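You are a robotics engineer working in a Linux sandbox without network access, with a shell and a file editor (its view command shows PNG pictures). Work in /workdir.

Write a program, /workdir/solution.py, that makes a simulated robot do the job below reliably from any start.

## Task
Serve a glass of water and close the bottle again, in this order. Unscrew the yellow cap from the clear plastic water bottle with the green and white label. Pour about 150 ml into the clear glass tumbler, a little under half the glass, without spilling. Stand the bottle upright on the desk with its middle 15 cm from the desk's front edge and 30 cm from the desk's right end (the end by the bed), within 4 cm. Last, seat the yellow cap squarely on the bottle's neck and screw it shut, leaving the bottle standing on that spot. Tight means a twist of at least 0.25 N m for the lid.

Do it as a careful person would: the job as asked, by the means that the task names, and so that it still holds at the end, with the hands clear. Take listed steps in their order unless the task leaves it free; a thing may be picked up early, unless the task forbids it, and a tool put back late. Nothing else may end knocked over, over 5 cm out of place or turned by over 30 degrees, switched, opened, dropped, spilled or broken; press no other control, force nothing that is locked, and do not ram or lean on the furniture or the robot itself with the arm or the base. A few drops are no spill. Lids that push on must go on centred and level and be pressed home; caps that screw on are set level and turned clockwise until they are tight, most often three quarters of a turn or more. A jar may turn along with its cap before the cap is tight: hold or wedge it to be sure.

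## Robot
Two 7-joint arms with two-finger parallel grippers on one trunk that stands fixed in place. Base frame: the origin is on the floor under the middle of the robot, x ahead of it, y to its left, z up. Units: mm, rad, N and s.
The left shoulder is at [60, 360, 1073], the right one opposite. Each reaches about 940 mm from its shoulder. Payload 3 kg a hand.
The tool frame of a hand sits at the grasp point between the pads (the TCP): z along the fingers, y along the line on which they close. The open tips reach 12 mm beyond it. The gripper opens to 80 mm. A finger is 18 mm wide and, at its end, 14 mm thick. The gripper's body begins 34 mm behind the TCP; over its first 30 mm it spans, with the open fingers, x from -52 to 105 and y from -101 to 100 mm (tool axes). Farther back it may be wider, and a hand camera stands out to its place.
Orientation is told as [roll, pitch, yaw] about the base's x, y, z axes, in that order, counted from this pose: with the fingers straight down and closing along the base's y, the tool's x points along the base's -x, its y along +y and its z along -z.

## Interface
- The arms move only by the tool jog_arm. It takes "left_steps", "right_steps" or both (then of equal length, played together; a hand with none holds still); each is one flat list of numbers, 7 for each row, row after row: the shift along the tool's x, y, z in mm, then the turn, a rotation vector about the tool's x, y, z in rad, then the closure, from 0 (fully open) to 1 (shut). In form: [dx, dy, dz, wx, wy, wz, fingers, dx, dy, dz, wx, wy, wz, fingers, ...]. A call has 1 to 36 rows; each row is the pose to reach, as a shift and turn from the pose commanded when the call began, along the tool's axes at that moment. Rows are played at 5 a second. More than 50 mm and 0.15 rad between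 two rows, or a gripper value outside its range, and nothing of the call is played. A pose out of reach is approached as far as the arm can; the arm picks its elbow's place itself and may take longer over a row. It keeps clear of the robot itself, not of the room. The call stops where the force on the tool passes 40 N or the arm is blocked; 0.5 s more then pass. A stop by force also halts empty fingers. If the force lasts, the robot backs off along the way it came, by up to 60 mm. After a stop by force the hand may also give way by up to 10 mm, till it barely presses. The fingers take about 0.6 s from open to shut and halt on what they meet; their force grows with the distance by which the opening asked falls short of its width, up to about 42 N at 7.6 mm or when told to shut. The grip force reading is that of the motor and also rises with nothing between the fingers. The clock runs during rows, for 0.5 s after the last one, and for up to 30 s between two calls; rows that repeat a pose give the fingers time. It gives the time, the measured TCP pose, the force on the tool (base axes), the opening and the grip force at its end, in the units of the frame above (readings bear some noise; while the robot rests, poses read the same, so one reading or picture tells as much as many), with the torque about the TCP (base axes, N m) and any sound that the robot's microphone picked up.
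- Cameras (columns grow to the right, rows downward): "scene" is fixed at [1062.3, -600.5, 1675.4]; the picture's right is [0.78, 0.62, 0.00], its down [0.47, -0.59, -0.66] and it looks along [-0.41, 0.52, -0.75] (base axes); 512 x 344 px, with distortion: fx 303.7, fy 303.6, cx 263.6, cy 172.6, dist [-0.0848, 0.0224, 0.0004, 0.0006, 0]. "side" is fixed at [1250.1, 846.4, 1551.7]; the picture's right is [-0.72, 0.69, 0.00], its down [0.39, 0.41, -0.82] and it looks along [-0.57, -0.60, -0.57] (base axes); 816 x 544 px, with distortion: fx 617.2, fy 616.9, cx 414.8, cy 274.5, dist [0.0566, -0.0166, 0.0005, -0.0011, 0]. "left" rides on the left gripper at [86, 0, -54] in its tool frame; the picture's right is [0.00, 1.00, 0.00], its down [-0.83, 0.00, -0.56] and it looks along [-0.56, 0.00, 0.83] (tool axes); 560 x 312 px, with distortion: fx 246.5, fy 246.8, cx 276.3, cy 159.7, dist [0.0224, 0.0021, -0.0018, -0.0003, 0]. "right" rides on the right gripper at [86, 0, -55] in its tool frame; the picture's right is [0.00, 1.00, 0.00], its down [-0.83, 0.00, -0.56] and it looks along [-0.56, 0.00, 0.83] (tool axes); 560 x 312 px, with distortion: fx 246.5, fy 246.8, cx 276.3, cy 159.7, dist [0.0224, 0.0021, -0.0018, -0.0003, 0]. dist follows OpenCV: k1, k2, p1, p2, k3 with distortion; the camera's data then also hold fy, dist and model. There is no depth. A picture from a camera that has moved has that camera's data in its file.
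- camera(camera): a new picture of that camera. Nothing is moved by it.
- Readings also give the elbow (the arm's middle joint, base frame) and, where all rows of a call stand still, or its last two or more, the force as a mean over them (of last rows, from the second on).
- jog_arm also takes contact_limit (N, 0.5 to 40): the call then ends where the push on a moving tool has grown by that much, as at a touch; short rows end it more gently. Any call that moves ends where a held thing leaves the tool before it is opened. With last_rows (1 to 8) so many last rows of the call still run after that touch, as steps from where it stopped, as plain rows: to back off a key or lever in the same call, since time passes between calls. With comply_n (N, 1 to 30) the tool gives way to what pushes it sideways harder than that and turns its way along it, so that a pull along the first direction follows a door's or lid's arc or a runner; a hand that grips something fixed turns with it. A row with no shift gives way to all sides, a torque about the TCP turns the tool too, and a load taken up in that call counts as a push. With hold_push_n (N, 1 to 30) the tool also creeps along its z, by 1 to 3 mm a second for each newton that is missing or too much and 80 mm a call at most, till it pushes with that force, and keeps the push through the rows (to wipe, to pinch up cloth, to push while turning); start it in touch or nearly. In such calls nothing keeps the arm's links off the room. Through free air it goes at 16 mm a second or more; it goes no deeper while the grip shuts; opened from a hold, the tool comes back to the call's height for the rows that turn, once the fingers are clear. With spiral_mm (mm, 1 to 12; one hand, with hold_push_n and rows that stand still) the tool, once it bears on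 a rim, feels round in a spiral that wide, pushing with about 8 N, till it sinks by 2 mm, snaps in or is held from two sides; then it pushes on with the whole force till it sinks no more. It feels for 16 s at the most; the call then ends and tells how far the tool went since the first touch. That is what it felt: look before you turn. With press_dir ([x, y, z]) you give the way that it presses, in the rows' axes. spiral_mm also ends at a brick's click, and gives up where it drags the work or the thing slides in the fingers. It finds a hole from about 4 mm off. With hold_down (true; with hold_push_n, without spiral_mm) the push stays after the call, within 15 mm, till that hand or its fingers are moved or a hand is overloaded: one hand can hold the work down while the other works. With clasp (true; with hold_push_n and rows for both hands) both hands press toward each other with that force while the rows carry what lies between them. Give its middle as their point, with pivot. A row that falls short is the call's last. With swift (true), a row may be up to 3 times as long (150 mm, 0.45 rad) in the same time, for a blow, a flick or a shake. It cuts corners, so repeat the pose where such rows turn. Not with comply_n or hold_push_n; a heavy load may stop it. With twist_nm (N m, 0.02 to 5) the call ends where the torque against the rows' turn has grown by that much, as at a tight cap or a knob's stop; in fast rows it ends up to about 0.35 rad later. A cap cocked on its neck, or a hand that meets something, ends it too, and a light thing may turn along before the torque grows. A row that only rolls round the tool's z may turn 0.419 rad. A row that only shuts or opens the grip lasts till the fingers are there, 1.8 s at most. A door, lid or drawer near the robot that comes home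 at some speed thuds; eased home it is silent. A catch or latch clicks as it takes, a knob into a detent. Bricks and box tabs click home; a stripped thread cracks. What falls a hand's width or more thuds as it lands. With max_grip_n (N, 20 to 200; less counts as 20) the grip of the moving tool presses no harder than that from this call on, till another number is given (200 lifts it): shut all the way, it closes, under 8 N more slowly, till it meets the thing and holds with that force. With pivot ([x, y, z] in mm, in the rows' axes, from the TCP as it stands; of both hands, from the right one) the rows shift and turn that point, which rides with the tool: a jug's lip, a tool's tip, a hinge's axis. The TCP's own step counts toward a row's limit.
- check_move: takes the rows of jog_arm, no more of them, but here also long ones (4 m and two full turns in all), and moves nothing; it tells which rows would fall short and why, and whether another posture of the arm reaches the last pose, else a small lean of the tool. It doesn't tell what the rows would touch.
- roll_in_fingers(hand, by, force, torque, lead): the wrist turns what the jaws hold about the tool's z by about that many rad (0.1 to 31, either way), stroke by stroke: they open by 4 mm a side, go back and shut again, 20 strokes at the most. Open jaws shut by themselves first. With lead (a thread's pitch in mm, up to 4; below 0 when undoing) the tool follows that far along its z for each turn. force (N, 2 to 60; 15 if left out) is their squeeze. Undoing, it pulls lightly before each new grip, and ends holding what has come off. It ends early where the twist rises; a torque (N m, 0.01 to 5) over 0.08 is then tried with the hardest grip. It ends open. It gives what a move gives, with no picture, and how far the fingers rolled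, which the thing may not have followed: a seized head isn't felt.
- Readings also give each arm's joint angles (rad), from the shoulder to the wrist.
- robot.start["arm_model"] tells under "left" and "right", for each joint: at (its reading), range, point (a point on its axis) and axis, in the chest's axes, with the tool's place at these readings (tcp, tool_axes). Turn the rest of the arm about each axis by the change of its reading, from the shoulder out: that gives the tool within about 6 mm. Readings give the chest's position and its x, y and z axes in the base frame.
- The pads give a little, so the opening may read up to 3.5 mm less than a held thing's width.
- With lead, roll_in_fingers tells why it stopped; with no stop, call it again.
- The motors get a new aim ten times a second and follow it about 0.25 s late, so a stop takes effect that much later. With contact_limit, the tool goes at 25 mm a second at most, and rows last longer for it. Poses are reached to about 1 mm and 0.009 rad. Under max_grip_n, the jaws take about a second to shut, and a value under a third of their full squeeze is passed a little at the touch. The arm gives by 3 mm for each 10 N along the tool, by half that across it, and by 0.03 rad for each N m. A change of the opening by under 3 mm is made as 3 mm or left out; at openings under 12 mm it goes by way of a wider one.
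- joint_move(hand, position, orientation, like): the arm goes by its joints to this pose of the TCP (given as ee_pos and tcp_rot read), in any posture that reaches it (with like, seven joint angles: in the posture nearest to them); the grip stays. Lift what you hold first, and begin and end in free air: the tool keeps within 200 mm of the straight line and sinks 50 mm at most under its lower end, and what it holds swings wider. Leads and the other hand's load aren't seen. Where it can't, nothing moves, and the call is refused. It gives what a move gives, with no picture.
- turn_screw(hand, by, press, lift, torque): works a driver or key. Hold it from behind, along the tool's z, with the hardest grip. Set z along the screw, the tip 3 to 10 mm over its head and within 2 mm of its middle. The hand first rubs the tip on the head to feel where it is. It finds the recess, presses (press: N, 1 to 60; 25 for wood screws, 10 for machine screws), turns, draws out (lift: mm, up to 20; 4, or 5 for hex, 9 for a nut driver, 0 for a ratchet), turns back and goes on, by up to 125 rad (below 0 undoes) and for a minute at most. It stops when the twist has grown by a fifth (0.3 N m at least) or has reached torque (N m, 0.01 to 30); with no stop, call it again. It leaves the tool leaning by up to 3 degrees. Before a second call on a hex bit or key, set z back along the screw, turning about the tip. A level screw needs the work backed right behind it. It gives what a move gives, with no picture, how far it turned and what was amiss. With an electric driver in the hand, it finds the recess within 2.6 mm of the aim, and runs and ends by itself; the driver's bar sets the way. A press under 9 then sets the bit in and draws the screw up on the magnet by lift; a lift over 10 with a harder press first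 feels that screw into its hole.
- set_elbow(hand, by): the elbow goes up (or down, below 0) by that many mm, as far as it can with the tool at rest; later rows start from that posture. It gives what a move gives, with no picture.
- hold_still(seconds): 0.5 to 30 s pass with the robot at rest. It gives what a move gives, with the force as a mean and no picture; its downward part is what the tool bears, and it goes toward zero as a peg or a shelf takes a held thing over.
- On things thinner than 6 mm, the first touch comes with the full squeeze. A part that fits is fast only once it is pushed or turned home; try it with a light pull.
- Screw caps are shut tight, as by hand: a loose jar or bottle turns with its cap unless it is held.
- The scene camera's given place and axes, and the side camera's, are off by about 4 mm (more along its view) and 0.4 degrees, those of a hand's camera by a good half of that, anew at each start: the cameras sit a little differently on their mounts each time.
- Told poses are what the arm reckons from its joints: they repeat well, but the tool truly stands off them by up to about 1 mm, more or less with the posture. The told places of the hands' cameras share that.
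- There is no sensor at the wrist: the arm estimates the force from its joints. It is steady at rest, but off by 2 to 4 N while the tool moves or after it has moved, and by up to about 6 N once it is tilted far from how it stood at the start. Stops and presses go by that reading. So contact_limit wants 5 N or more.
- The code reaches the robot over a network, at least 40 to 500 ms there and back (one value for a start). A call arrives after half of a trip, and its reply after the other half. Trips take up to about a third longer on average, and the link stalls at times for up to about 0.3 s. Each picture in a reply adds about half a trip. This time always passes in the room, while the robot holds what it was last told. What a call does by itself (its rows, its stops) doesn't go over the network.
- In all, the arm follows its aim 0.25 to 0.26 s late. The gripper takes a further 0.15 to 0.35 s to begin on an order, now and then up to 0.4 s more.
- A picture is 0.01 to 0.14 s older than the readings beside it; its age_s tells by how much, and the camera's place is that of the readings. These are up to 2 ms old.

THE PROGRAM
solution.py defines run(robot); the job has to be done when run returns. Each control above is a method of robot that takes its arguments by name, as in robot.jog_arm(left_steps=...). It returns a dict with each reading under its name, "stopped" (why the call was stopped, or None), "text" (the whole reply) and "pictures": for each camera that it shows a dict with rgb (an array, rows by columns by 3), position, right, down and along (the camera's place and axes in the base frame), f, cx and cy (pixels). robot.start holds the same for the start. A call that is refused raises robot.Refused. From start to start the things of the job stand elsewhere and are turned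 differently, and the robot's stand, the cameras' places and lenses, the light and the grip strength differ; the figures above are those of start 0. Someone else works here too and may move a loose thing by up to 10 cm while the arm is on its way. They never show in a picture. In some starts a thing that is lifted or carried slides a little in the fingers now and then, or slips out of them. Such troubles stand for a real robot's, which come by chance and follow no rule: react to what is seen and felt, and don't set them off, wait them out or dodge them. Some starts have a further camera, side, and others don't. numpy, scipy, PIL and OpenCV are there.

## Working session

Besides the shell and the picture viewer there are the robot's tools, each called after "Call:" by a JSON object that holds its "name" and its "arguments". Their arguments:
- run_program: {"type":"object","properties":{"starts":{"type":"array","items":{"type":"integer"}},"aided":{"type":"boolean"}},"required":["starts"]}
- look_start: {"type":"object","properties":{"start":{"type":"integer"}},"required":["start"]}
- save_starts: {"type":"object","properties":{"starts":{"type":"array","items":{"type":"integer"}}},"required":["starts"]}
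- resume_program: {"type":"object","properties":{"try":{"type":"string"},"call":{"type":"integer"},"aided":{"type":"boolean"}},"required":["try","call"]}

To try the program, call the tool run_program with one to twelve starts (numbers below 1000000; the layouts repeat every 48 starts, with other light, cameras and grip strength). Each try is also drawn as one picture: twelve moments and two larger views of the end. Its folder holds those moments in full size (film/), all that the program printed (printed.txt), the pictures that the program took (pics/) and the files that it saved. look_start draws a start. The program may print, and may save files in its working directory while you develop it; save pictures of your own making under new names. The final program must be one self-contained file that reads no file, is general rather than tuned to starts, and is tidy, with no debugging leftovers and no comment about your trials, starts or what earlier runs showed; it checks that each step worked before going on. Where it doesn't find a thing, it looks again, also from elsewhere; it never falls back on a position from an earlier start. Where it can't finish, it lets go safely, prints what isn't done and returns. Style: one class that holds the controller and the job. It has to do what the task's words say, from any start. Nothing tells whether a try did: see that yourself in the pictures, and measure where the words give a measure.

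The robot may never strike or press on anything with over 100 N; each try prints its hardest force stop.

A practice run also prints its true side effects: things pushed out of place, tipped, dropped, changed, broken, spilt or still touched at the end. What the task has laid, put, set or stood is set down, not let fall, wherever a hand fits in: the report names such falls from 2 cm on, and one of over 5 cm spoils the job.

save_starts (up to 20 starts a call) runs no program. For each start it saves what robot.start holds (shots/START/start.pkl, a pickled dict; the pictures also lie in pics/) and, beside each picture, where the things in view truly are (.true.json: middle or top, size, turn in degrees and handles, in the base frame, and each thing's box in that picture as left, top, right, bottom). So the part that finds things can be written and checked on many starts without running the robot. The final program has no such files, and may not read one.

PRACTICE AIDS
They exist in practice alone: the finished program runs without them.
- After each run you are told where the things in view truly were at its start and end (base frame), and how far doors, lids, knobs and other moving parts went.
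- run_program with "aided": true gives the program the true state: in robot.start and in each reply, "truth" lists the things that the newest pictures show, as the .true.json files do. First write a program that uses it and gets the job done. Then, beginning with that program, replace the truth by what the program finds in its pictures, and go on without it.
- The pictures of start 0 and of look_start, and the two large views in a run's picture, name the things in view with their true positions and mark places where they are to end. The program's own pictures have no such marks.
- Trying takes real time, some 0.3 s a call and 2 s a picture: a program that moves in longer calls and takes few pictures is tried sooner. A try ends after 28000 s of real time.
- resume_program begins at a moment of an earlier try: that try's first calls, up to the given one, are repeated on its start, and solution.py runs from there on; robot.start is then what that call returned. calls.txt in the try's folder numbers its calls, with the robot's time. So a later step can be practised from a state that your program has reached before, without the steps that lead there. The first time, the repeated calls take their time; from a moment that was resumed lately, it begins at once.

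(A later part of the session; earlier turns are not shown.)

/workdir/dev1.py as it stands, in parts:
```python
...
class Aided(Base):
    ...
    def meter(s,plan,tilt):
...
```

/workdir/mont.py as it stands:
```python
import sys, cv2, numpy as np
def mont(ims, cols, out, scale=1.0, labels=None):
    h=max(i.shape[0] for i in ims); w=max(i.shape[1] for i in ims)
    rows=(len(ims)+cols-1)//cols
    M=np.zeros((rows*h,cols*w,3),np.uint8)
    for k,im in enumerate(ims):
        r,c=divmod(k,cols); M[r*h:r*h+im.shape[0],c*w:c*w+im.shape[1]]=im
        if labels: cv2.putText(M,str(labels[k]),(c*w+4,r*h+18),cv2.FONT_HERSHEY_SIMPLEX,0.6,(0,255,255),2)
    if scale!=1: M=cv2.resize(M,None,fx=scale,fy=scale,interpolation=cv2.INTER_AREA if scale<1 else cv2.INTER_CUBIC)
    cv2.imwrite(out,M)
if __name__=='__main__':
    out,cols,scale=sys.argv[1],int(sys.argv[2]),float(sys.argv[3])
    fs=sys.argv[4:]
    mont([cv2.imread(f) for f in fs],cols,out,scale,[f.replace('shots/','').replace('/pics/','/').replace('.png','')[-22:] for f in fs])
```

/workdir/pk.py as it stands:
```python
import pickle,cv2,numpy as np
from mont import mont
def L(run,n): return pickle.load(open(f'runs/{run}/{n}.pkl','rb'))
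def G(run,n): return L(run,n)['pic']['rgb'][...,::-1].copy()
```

View /workdir/runs/009_start0/film.png

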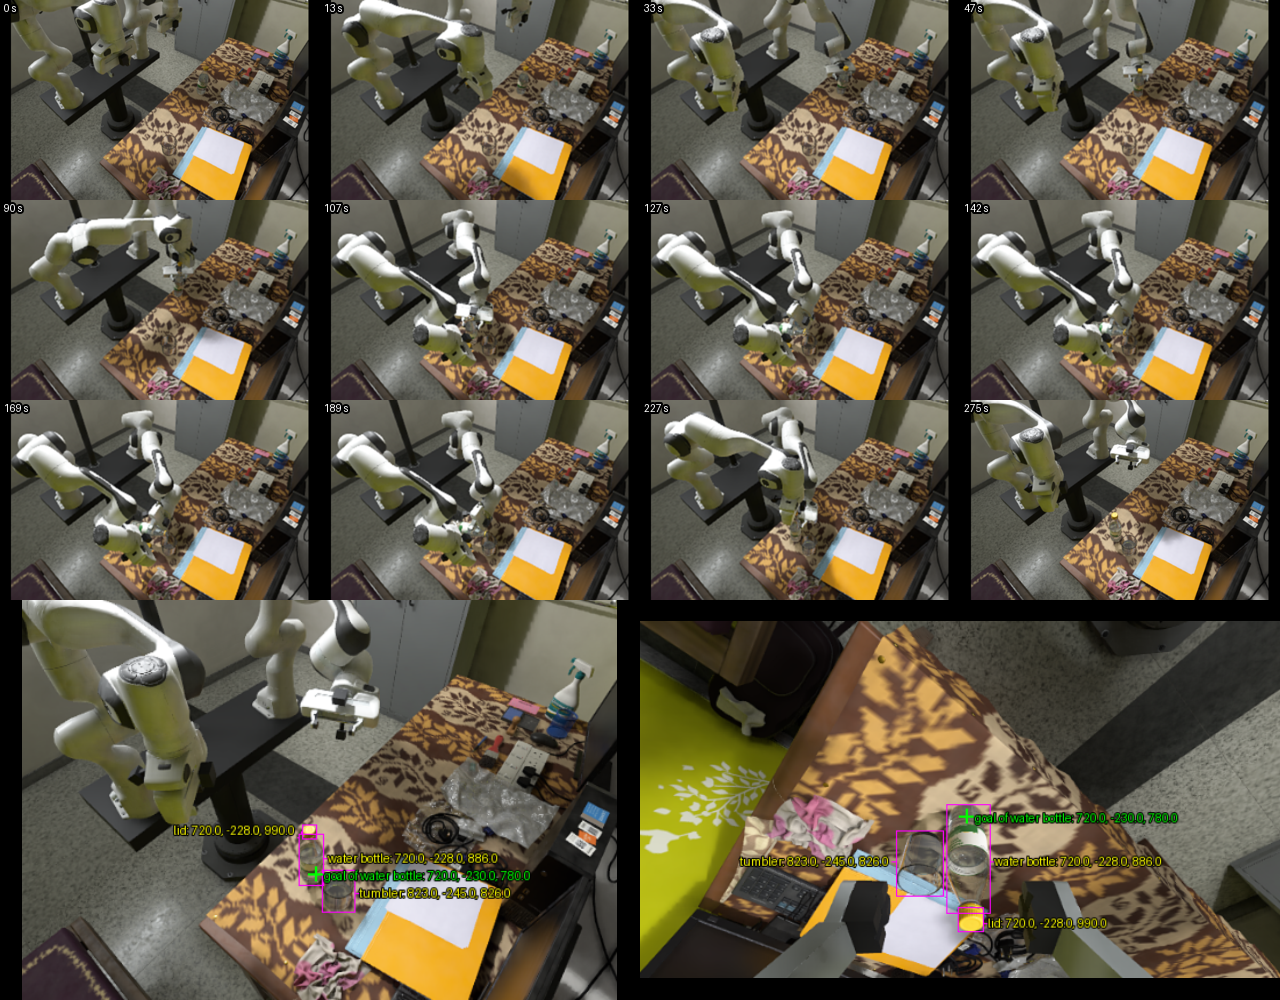

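```bash
cd /workdir; cat runs/009_start0/log.txt | cut -c1-260; echo; cat runs/009_start8/log.txt | cut -c1-260
```

```text
hold 35.4 [0.6 0.  1. ] 1 0.2 58.9 18.9
chk  37.5 [1.4 0.2 1.2] 1 0.3 58.3 [0.02, 0.49, 0.0, 2.07, 2.28, 1.0, -2.7]
chk  41.9 [1.1 0.7 1.2] 1 0.2 58.3 [0.13, 0.32, 0.11, 2.34, 2.4, 1.03, -2.84]
   t 45.9 stopped in row 8 (left hand): the force on the tool changed by as much as was asked; the commanded pose now lies on the row's line, as far along as the tool got L [621.4, 126.9, 911.5] 58.3 R [560.1, -389.9, 1142.5] 80.0
hold 50.6 [-0.2  0.3  0.4] 0 0.3 58.9 18.9
cap  55.2 [625. 125. 990.] 0 [624. 125. 887.] 0 [ 624.1  125.2 1042.4]
cap  57.2 [625. 125. 990.] 0 [624. 125. 887.] 0 [ 623.6  125.5 1013.2]
cap  59.6 [625. 125. 990.] 0 [624. 125. 887.] 0 [623.8 125.9 992. ]
   t 84.8 fingers rolled: -6.807 | strokes: 3 | stopped: it has come off its thread and is still held L [622.6, 127.1, 912.1] 58.3 R [624.8, 124.0, 1001.3] 31.0
neck 87.8 [   0.    0. -127.] [ 0.3 -0.3  1.4] 0 0.6 [624. 125. 887.] 0
neck 89.8 [   0.    0. -153.] [ 0.4 -0.4  1.6] 0 0.7 [624. 125. 887.] 0
glass 97.2 [ 823. -245.  826.] [0.3 0.4 2.5] 35 34.3
chk  99.4 [-0.7 -0.1  0.1] 0 0.2 58.3 [0.14, 0.32, 0.11, 2.33, 2.41, 1.03, -2.85]
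chk  107.2 [-0.5  0.3  0.2] 0 0.4 58.3 [0.65, 1.14, 0.16, 0.92, 2.17, 0.45, -2.44]
glass 107.2 [ 823. -245.  826.] [0.1 0.5 2.6] 35 34.3
chk  113.7 [-0.8 -0.1 -0.1] 58 58.1 58.5 [0.62, 1.28, 0.14, 0.74, 1.7, 0.61, -1.01]
pour 62 [-0.8 -0.   0.2] 62 62.2 [-4.9, -4.63, -4.63] 0
pour 66 [-0.9  0.6  0.1] 66 66.2 [-4.4, -4.4, -4.37] 0
pour 70 [-0.5  0.   0.3] 70 70.2 [-5.0, -5.03, -5.02, -4.98, -4.95] 14
pour 72 [-0.9  0.7 -0.2] 72 71.9 [-4.4, -4.42, -4.41, -4.42, -4.45] 14
pour 74 [-0.4  0.2 -0.3] 74 74.2 [-4.9, -4.95, -4.94, -4.93, -4.95] 14
pour 76 [-0.2 -0.   0.4] 76 76.1 [-4.8, -4.8, -4.8, -4.78, -4.79] 14
pour 78 [-0.3  0.3  0.3] 78 77.9 [-5.2, -5.26, -5.27, -5.29, -5.28] 14
pour 80 [-0.3  0.8  0.3] 80 80.3 [-5.4, -5.18, -5.1, -5.02, -4.95] 55
pour 82 [-0.6  0.5  0.2] 82 82.3 [-5.2, -5.13, -5.04, -4.98, -4.92] 93
pour 84 [-0.2  1.   0.5] 84 84.4 [-3.9, -3.93, -3.8, -3.73, -3.65] 143
chk  204.0 [-0.7 -0.1 -0.3] 1 0.8 58.3 [0.63, 1.15, 0.2, 0.91, 2.14, 0.44, -2.43]
glass 204.0 [ 823. -245.  826.] [0.  0.4 2.6] 35 34.3
chk  209.1 [-0.6 -0.1 -0.2] 1 0.8 58.3 [0.63, 1.15, 0.2, 0.91, 2.14, 0.44, -2.43]
chk  211.6 [-0.7  0.3 -0.6] 0 0.7 58.3 [0.56, 1.05, 0.2, 1.09, 2.07, 0.57, -2.42]
   t 215.8 stopped in row 9 (left hand): the force on the tool changed by as much as was asked; the commanded pose now lies on the row's line, as far along as the tool got L [719.9, -227.1, 912.2] 58.3 R [561.9, -390.7, 1143.3] 30.8
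hold 220.8 [-0.9 -0.  -0. ] 0 0.3 58.5 19.1
neck 223.8 [   0.   -1. -150.] [0.5 0.5 2.6] 1 0.2 [ 720. -229.  887.] 0
neck 225.7 [   0.    1. -126.] [0.7 0.7 2.4] 1 0.1 [ 720. -229.  887.] 0
neck 227.2 [   0.    0. -126.] [1.1 0.2 2.1] 1 0.1 [ 720. -229.  887.] 0
   t 231.8 stopped in row 16 (right hand): the force on the tool changed by as much as was asked; the commanded pose now lies on the row's line, as far along as the tool got L [718.9, -227.1, 912.1] 58.1 R [720.9, -228.7, 995.2] 30.8
neck 231.8 [   0.    0. -106.] [1.  0.1 2.2] 0 0.2 [ 720. -229.  887.] 0
   t 261.8 fingers rolled: 4.224 | strokes: 4 | stopped: the twist at the wrist rose to the torque asked for L [719.0, -227.1, 912.0] 58.1 R [720.6, -229.2, 992.3] 47.7
cap  261.8 [ 720. -229.  990.] 0 [ 720. -228.  887.] 0 [ 720.6 -229.2  992.3]
cap  271.5 [ 720. -228.  990.] 0 [ 720. -228.  886.] 0 [ 720.7 -229.6 1041.6]

hold 31.1 [ 0.4 -0.2  1. ] 0 0.3 58.7 15.7
chk  32.6 [0.4 0.3 0.6] 0 0.2 58.6 [0.23, 0.53, 0.01, 2.0, 2.28, 0.98, -2.69]
chk  35.4 [ 1.1  0.5 -1.7] 0 0.2 58.0 [0.32, 0.62, 0.06, 1.84, 2.37, 0.86, -2.71]
   t 38.5 stopped in row 7 (left hand): the force on the tool changed by as much as was asked; the commanded pose now lies on the row's line, as far along as the tool got L [723.4, 22.9, 913.7] 58.0 R [560.1, -389.8, 1143.4] 80.0
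hold 43.3 [0.4 0.8 0.2] 0 0.1 58.4 14.1
cap  47.3 [726.  20. 990.] 0 [726.  20. 887.] 0 [ 724.1   20.2 1045.6]
cap  48.7 [726.  20. 990.] 0 [726.  20. 887.] 0 [ 724.8   21.1 1016.6]
cap  50.6 [726.  20. 990.] 0 [725.  20. 887.] 0 [724.3  21.1 994.6]
   t 76.6 fingers rolled: -6.632 | strokes: 3 | stopped: it has come off its thread and is still held L [722.8, 22.7, 912.0] 57.7 R [725.0, 19.7, 1002.9] 31.0
neck 79.2 [   0.    0. -126.] [0.2 0.6 5.3] 0 0.3 [725.  20. 886.] 0
neck 80.5 [   0.    0. -152.] [0.2 0.1 4.4] 0 0.3 [725.  20. 886.] 0
   t 86.8 heard: thud | stopped in row 26 (right hand): the held thing left the tool; the commanded pose is now the measured one L [722.7, 22.9, 912.0] 57.7 R [760.2, -253.4, 1010.8] 25.4
Traceback (most recent call last):
  File "solution.py", line 741, in run
    try: Aided(robot).serve();print('finished')
         ~~~~~~~~~~~~~~~~~~^^
  File "solution.py", line 675, in serve
    self.pour()
    ~~~~~~~~~^^
  File "solution.py", line 636, in pour
    self.travel(RIGHT, *way)
    ~~~~~~~~~~~^^^^^^^^^^^^^
  File "solution.py", line 289, in travel
    raise RuntimeError(f"the {hand} hand did not arrive ({stopped or 'out of reach'})")
RuntimeError: the right hand did not arrive (stopped in row 26 (right hand): the held thing left the tool; the commanded pose is now the measured one)
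```

```bash
cd /workdir && ls -la --time-style=full-iso runs/009_start0 runs/009_start8 | awk '{print $5,$7,$9}' | cut -c1-70; ls runs/009_start0/pics | wc -l; stat -c '%y' solution.py; head -30 runs/009_start0/calls.txt | cut -c1-150
```

```text
  
  
4096 01:48:26.857596964 .
4096 01:20:48.309536346 ..
526586 01:20:54.732925866 001_survey_right.pkl
526657 01:21:00.956532995 002_survey_left.pkl
526657 01:21:11.741763032 003_survey_right.pkl
526657 01:21:27.262768197 004_survey_right.pkl
526657 01:21:39.811247919 005_close_right.pkl
526657 01:22:07.936466722 006_sight_bottle_left.pkl
526657 01:22:14.176427810 007_sight_bottle_left.pkl
526756 01:22:30.811610129 008_note_hold_left.pkl
526756 01:22:41.670020832 009_check_hold_left.pkl
526756 01:23:02.623359473 010_check_hold_left.pkl
526920 01:23:39.104167598 011_note_hold_left.pkl
526920 01:24:03.798874196 012_sight_cap_right.pkl
526920 01:24:13.448017461 013_sight_cap_right.pkl
526920 01:24:27.329802174 014_sight_cap_right.pkl
526958 01:27:24.464191866 015_sight_neck_right.pkl
526958 01:27:36.820803809 016_sight_neck_right.pkl
526958 01:28:28.653699930 017_check_glass_right.pkl
526958 01:28:41.955193907 018_check_hold_left.pkl
526958 01:29:29.457872996 019_check_hold_left.pkl
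526958 01:29:32.595545979 020_check_glass_right.pkl
526958 01:30:09.206657866 021_check_hold_left.pkl
526958 01:30:12.611422503 022_m_right.pkl
526958 01:30:39.237559346 023_m_right.pkl
526958 01:31:09.118378865 024_m_right.pkl
526958 01:31:59.162485392 025_m_right.pkl
526958 01:32:56.007005844 026_m_right.pkl
526958 01:34:06.073565503 027_m_right.pkl
526958 01:35:05.369567671 028_m_right.pkl
526958 01:36:16.078238929 029_m_right.pkl
526958 01:37:48.528492929 030_m_right.pkl
526958 01:39:38.459054126 031_m_right.pkl
526958 01:41:40.253748017 032_m_right.pkl
526958 01:42:32.770360057 033_check_hold_left.pkl
526958 01:42:35.888266611 034_check_glass_right.pkl
526958 01:43:00.067102729 035_check_hold_left.pkl
526958 01:43:12.178601638 036_check_hold_left.pkl
527122 01:43:54.614845968 037_note_hold_left.pkl
527122 01:44:10.247754976 038_sight_neck_right.pkl
527122 01:44:19.853210274 039_sight_neck_right.pkl
527122 01:44:28.348077868 040_sight_neck_right.pkl
527288 01:44:49.981833778 041_sight_neck_right.pkl
527288 01:47:26.435026363 042_sight_cap_right.pkl
527288 01:47:50.534584096 043_sight_cap_right.pkl
2665 00:00:00.000000000 calls.txt
4096 01:48:26.841596964 film
1721464 00:00:00.000000000 film.png
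3443 01:47:50.534584096 log.txt
2283 01:41:40.254359107 meter.pkl
4096 01:47:50.526180597 pics
9 01:47:56.187137059 printed.txt
41055 01:20:48.314424648 solution.py
  
  
  
4096 01:28:47.569553862 .
4096 01:20:48.309536346 ..
526586 01:20:53.603707093 001_survey_right.pkl
526657 01:20:57.897093277 002_survey_left.pkl
526657 01:21:07.651715096 003_survey_right.pkl
526657 01:21:21.315071181 004_survey_right.pkl
526657 01:21:28.557882009 005_close_right.pkl
526657 01:21:56.782628047 006_sight_bottle_left.pkl
526657 01:22:01.706004504 007_sight_bottle_left.pkl
526756 01:22:19.266268877 008_note_hold_left.pkl
526756 01:22:28.424802691 009_check_hold_left.pkl
526756 01:22:45.269014487 010_check_hold_left.pkl
526920 01:23:21.666912638 011_note_hold_left.pkl
526920 01:23:43.577920342 012_sight_cap_right.pkl
526920 01:23:53.013134009 013_sight_cap_right.pkl
526920 01:24:02.583697019 014_sight_cap_right.pkl
526958 01:26:52.489378352 015_sight_neck_right.pkl
526958 01:27:01.977067396 016_sight_neck_right.pkl
736 00:00:00.000000000 calls.txt
4096 01:28:47.561553862 film
1677385 00:00:00.000000000 film.png
1773 01:27:41.829840871 log.txt
4096 01:27:01.968838947 pics
301 01:27:41.829840871 printed.txt
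41055 01:20:47.622517699 solution.py
94
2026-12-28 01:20:08.243087997 +0000
1 1.3 s jog_arm
2 1.6 s camera
3 3.6 s jog_arm
4 4.0 s camera
5 7.4 s jog_arm
6 7.7 s camera
7 13.3 s jog_arm
8 13.7 s camera
9 18.0 s jog_arm
10 18.4 s camera
11 21.4 s jog_arm
12 26.2 s joint_move
13 28.4 s jog_arm
14 28.8 s camera
15 30.6 s jog_arm
16 31.0 s camera
17 33.2 s jog_arm
18 35.4 s jog_arm
19 35.8 s camera
20 37.5 s jog_arm
21 37.9 s camera
22 41.9 s jog_arm
23 42.2 s camera
24 43.4 s jog_arm
25 45.9 s jog_arm
26 47.4 s jog_arm
27 48.4 s jog_arm
28 50.6 s jog_arm
29 51.0 s camera
30 55.2 s jog_arm
```

View /workdir/runs/009_start8/film.png

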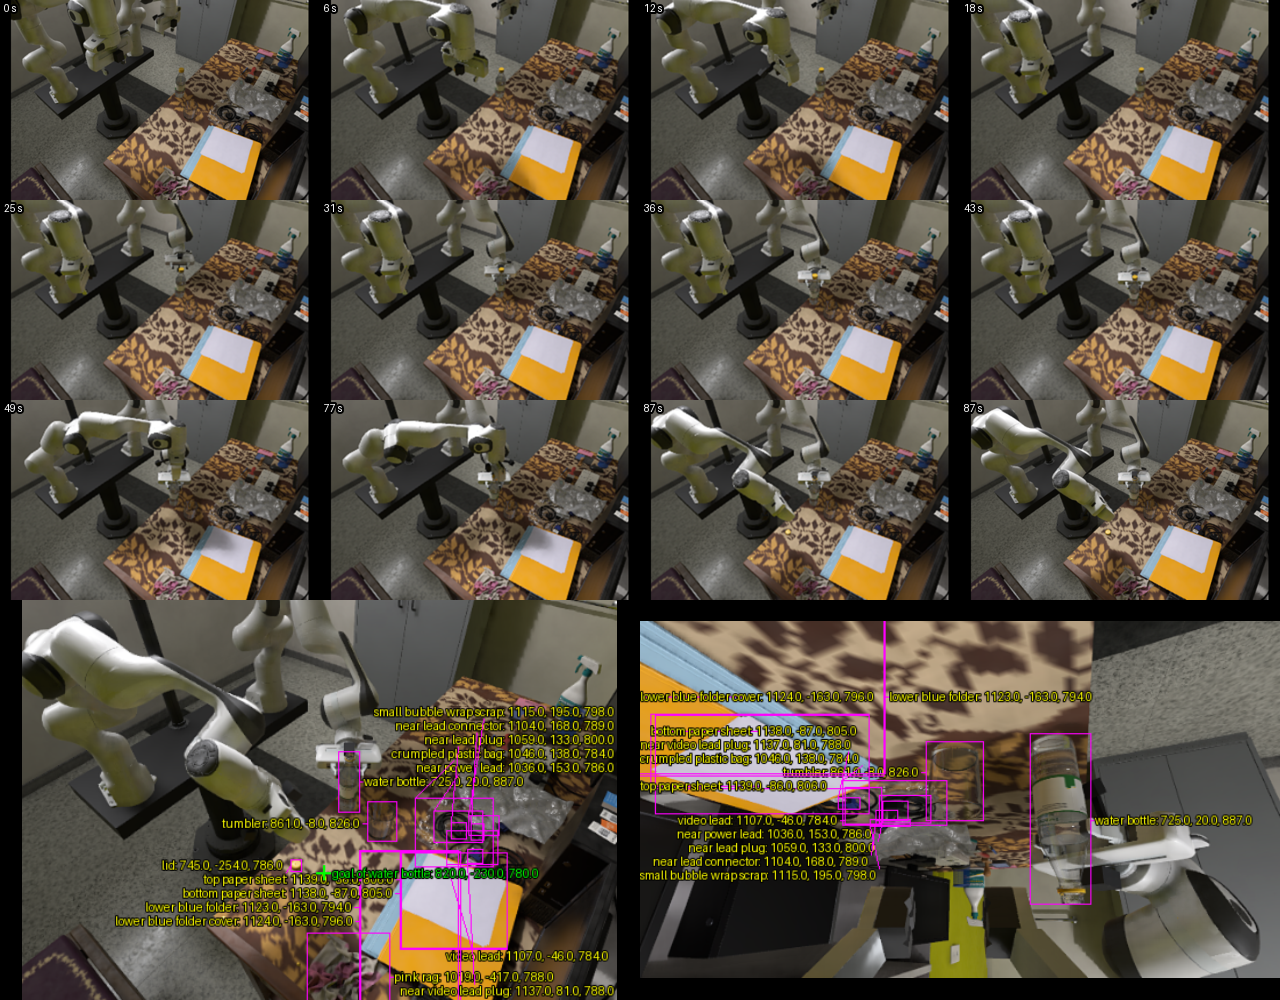

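```bash
cd /workdir && ls runs/009_start0/pics | tr '\n' ' '; python3 - <<'E'
from pk import *
import glob,os
fs=sorted(glob.glob('runs/009_start0/0*.pkl'))
ims=[pickle.load(open(f,'rb'))['pic']['rgb'][...,::-1].copy() for f in fs]
lab=[os.path.basename(f)[:-4] for f in fs]
mont(ims[:12],3,'view/a.png',1,lab[:12])
mont(ims[12:24],3,'view/b.png',1,lab[12:24])
mont(ims[27:],3,'view/c.png',1,lab[27:])
d=pickle.load(open(fs[0],'rb'));print({k:v for k,v in d['pic'].items() if k!='rgb'});print(d['st'].keys());print(d['truth'])
E
```

```text
000_left.json 000_left.png 000_right.json 000_right.png 000_scene.json 000_scene.png 000_side.json 000_side.png 002_right.json 002_right.png 004_left.json 004_left.png 007_right.json 007_right.png 010_right.json 010_right.png 012_right.json 012_right.png 018_left.json 018_left.png 020_left.json 020_left.png 024_left.json 024_left.png 026_left.json 026_left.png 029_left.json 029_left.png 036_left.json 036_left.png 039_right.json 039_right.png 041_right.json 041_right.png 043_right.json 043_right.png 048_right.json 048_right.png 050_right.json 050_right.png 054_right.json 054_right.png 056_left.json 056_left.png 059_left.json 059_left.png 060_right.json 060_right.png 063_left.json 063_left.png 064_right.json 064_right.png 068_right.json 068_right.png 073_right.json 073_right.png 081_right.json 081_right.png 088_right.json 088_right.png 095_right.json 095_right.png 102_right.json 102_right.png 109_right.json 109_right.png 116_right.json 116_right.png 123_right.json 123_right.png 129_right.json 129_right.png 132_left.json 132_left.png 133_right.json 133_right.png 136_left.json 136_left.png 138_left.json 138_left.png 145_left.json 145_left.png 147_right.json 147_right.png 149_right.json 149_right.png 152_right.json 152_right.png 154_right.json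 154_right.png 157_right.json 157_right.png 162_right.json 162_right.png {'position': array([ 524.6, -169.5, 1244.5]), 'right': array([ 0.0016,  1.    , -0.0014]), 'down': array([ 8.269e-01, -6.000e-04,  5.623e-01]), 'along': array([ 0.5623, -0.002 , -0.8269]), 'f': 246.5, 'cx': 276.3, 'cy': 159.7, 'fy': 246.8, 'dist': array([ 0.0224,  0.0021, -0.0018, -0.0003,  0.    ]), 'model': 'radial', 'age_s': 0.095}
dict_keys(['stopped', 't', 'left_ee_pos', 'left_tcp_rot', 'left_contact_force', 'left_wrist_torque', 'left_grip_width', 'left_finger_force', 'left_joint angles', 'left_elbow', 'right_ee_pos', 'right_tcp_rot', 'right_contact_force', 'right_wrist_torque', 'right_grip_width', 'right_finger_force', 'right_joint angles', 'right_elbow', 'chest position', 'chest axes', "right joints allow a turn about the tool's z of", 'taken'])
{'water bottle': {'name': 'water bottle', 'centre': [736.0, 247.0, 886.0], 'size': [64.0, 64.0, 213.0], 'yaw': 18.0, 'tilt': 0, 'foot_top_z': [780.0, 993.0]}, 'tumbler': {'name': 'tumbler', 'centre': [823.0, -245.0, 826.0], 'size': [80.0, 78.0, 92.0], 'yaw': 112.0, 'tilt': 0, 'foot_top_z': [780.0, 872.0]}, 'front desk strip': {'name': 'front desk strip', 'top': [705.0, 135.0, 780.0], 'size': [1100.0, 240.0], 'yaw': -90.0}, 'lid': {'name': 'lid', 'centre': [736.0, 247.0, 990.0], 'size': [32.0, 32.0, 13.0], 'yaw': 18.0, 'tilt': 0, 'foot_top_z': [983.0, 996.0]}}
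```

View /workdir/view/a.png

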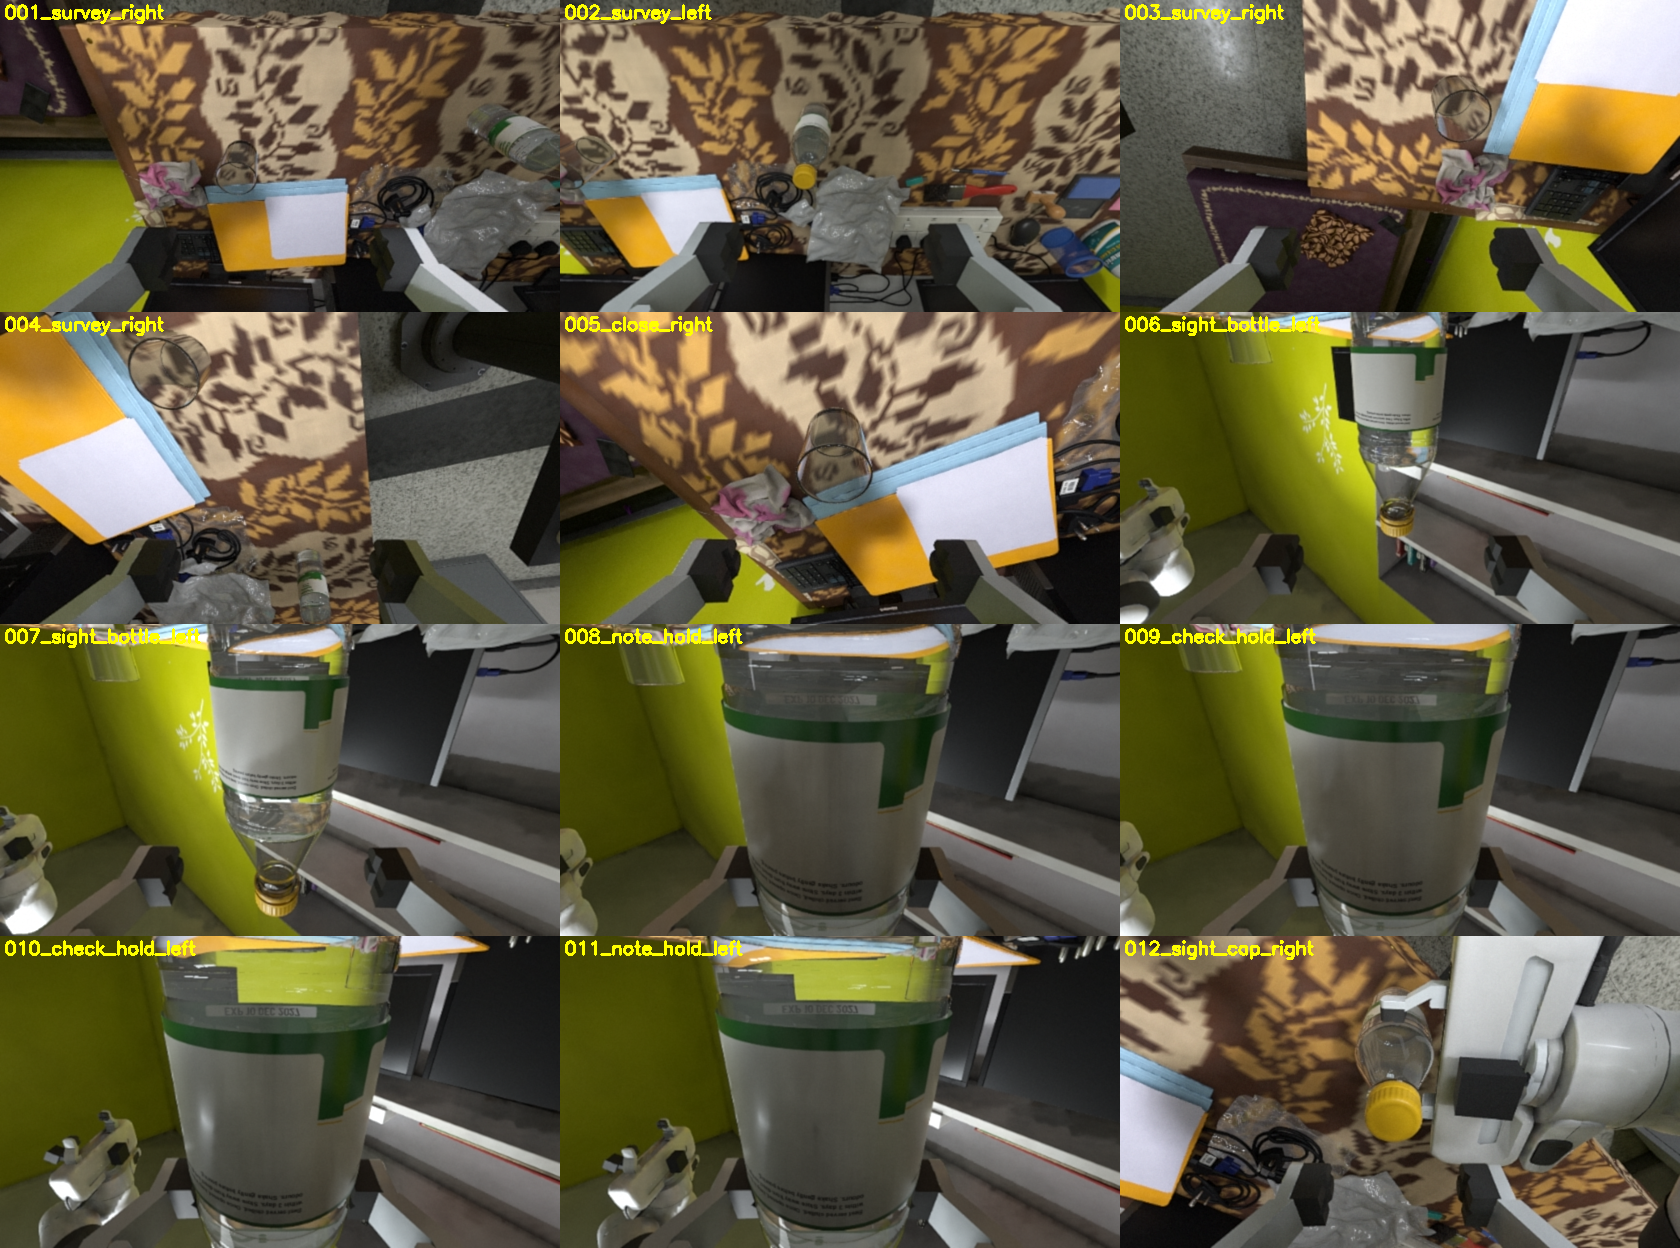

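View /workdir/view/b.png

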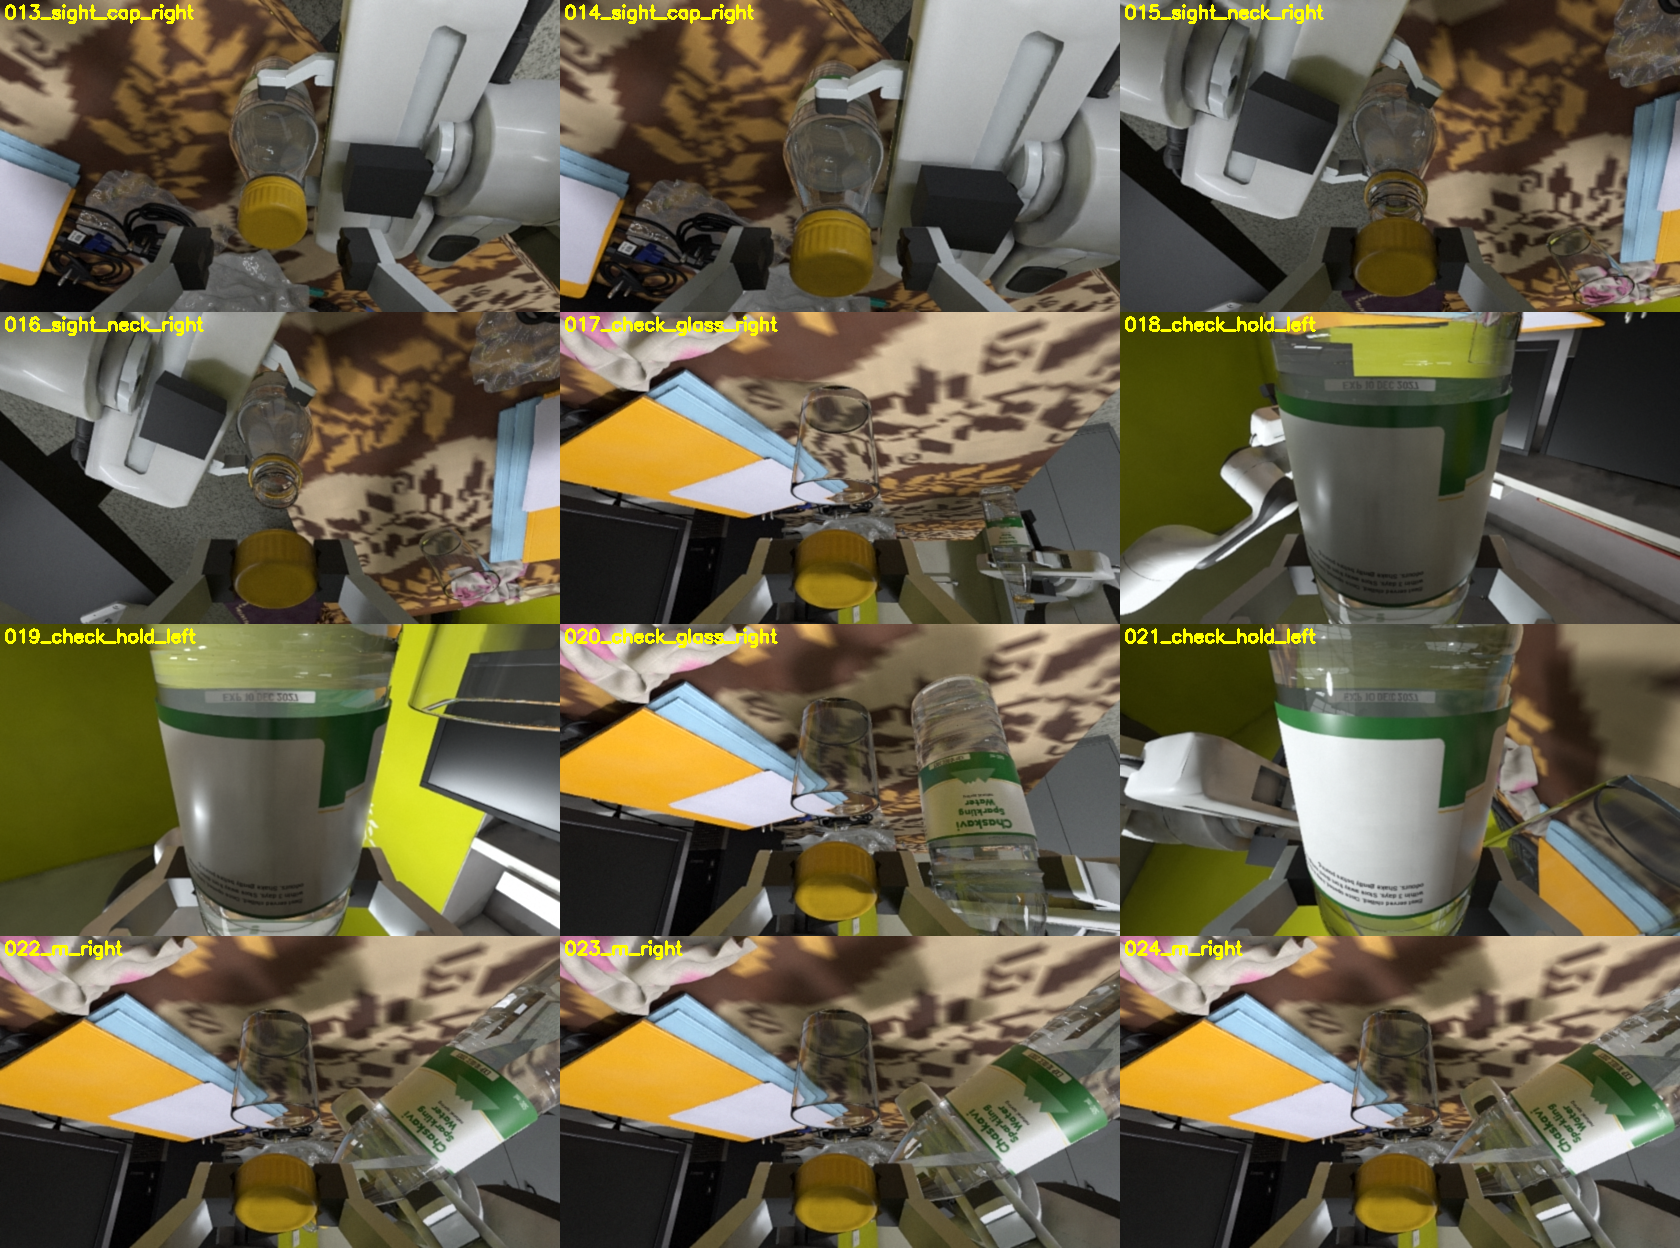

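View /workdir/view/c.png

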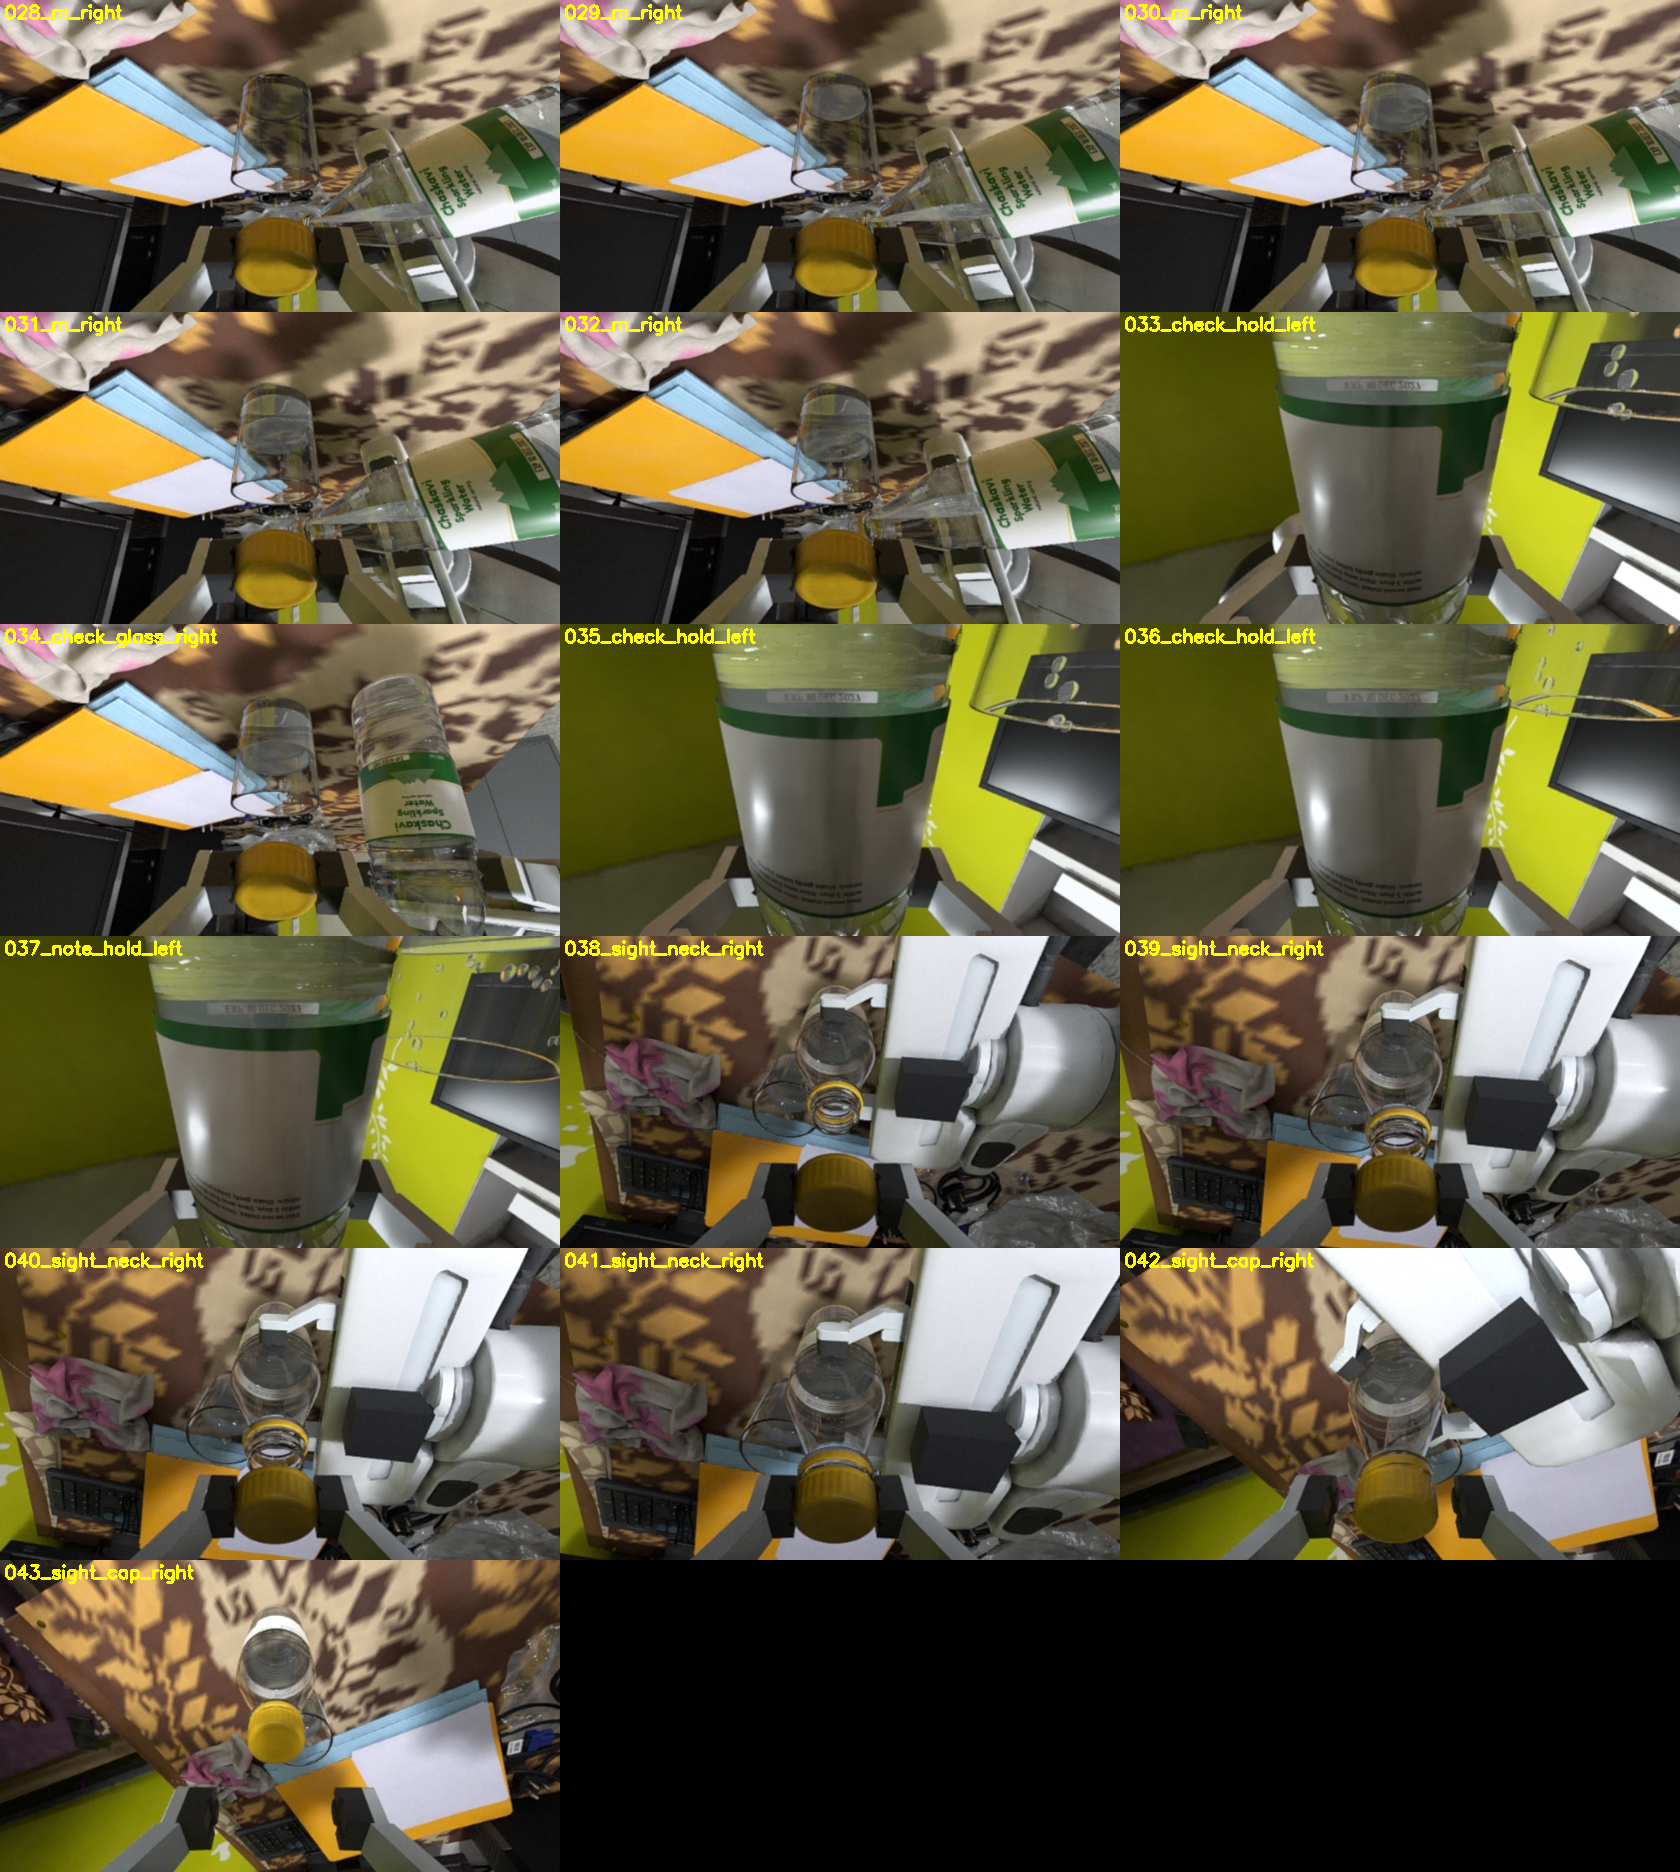

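```bash
cd /workdir && cat > see0.py <<'E'
import numpy as np, cv2, pickle, glob, os
from scipy import ndimage
def project(p,P):
    d=P-p['position'];z=np.maximum(d@p['along'],1e-3);x=d@p['right']/z;y=d@p['down']/z
    k1,k2,p1,p2,k3=p.get('dist',np.zeros(5));r=x*x+y*y;g=1+r*(k1+r*(k2+r*k3))
    return np.stack([p['cx']+p['f']*(x*g+2*p1*x*y+p2*(r+2*x*x)),p['cy']+p.get('fy',p['f'])*(y*g+p1*(r+2*y*y)+2*p2*x*y)],-1)
def samp(im,uv):
    sh=uv.shape[:-1];m=uv.reshape(-1,2)
    if im.ndim==2: return ndimage.map_coordinates(im,m.T[::-1],order=1,mode='nearest').reshape(sh)
    return np.stack([ndimage.map_coordinates(im[...,c],m.T[::-1],order=1,mode='nearest') for c in range(im.shape[2])],-1).reshape(sh+(-1,))
def load(f): return pickle.load(open(f,'rb'))
def circ(c,r,z,n=60):
    a=np.arange(n)*2*np.pi/n;return np.stack([c[0]+r*np.cos(a),c[1]+r*np.sin(a),np.full(n,780.+z)],-1)
def crop(p,P,w=70,s=5):
    u,v=project(p,np.array(P,float));M=np.array([[s,0,s*(w-u)],[0,s,s*(w-v)]]);return cv2.warpAffine(p['rgb'][...,::-1],M,(2*w*s,2*w*s),flags=cv2.INTER_CUBIC),lambda Q:project(p,Q)@M[:,:2].T+M[:,2]
def dots(im,uv,col):
    for u,v in uv.reshape(-1,2): cv2.circle(im,(int(round(u)),int(round(v))),1,col,-1)
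E
python3 - <<'E'
from see0 import *
from mont import mont
fs=sorted(glob.glob('runs/009_start0/0*_m_right.pkl'))
fs=[fs[0]]+fs[-4:]+['runs/009_start0/034_check_glass_right.pkl']
ims=[];ims2=[]
ref=load(fs[0])['pic']['rgb'].astype(np.float32)
for f in fs:
    d=load(f);p=d['pic'];g=d['truth']['tumbler']['centre']
    im,pr=crop(p,g,70,4)
    if f==fs[0] or f==fs[-1]:
        for r,z in((38.5,92),(31,0),(29,9),(33.5,50)): dots(im,pr(circ(g,r,z)),(0,0,255))
    ims.append(im)
    cur=p['rgb'].astype(np.float32);gain=np.median(cur.sum(2)/(ref.sum(2)+1));q=dict(p);q['rgb']=np.clip(np.abs(cur/gain-ref)*4,0,255).astype(np.uint8);ims2.append(crop(q,g,70,4)[0])
mont(ims+ims2,3,'view/a.png',0.9)
print(pickle.load(open('runs/009_start0/meter.pkl','rb'))[-1])
E
```

```text
(189.2, np.float64(84.00000000000004), (array([-0.16238754,  0.96139696,  0.47334079]), 84, np.float64(84.4)), [(191.0, -3.9), (192.9, -3.93), (194.7, -3.8), (196.6, -3.73), (198.4, -3.65)], 32, 198.4)
```

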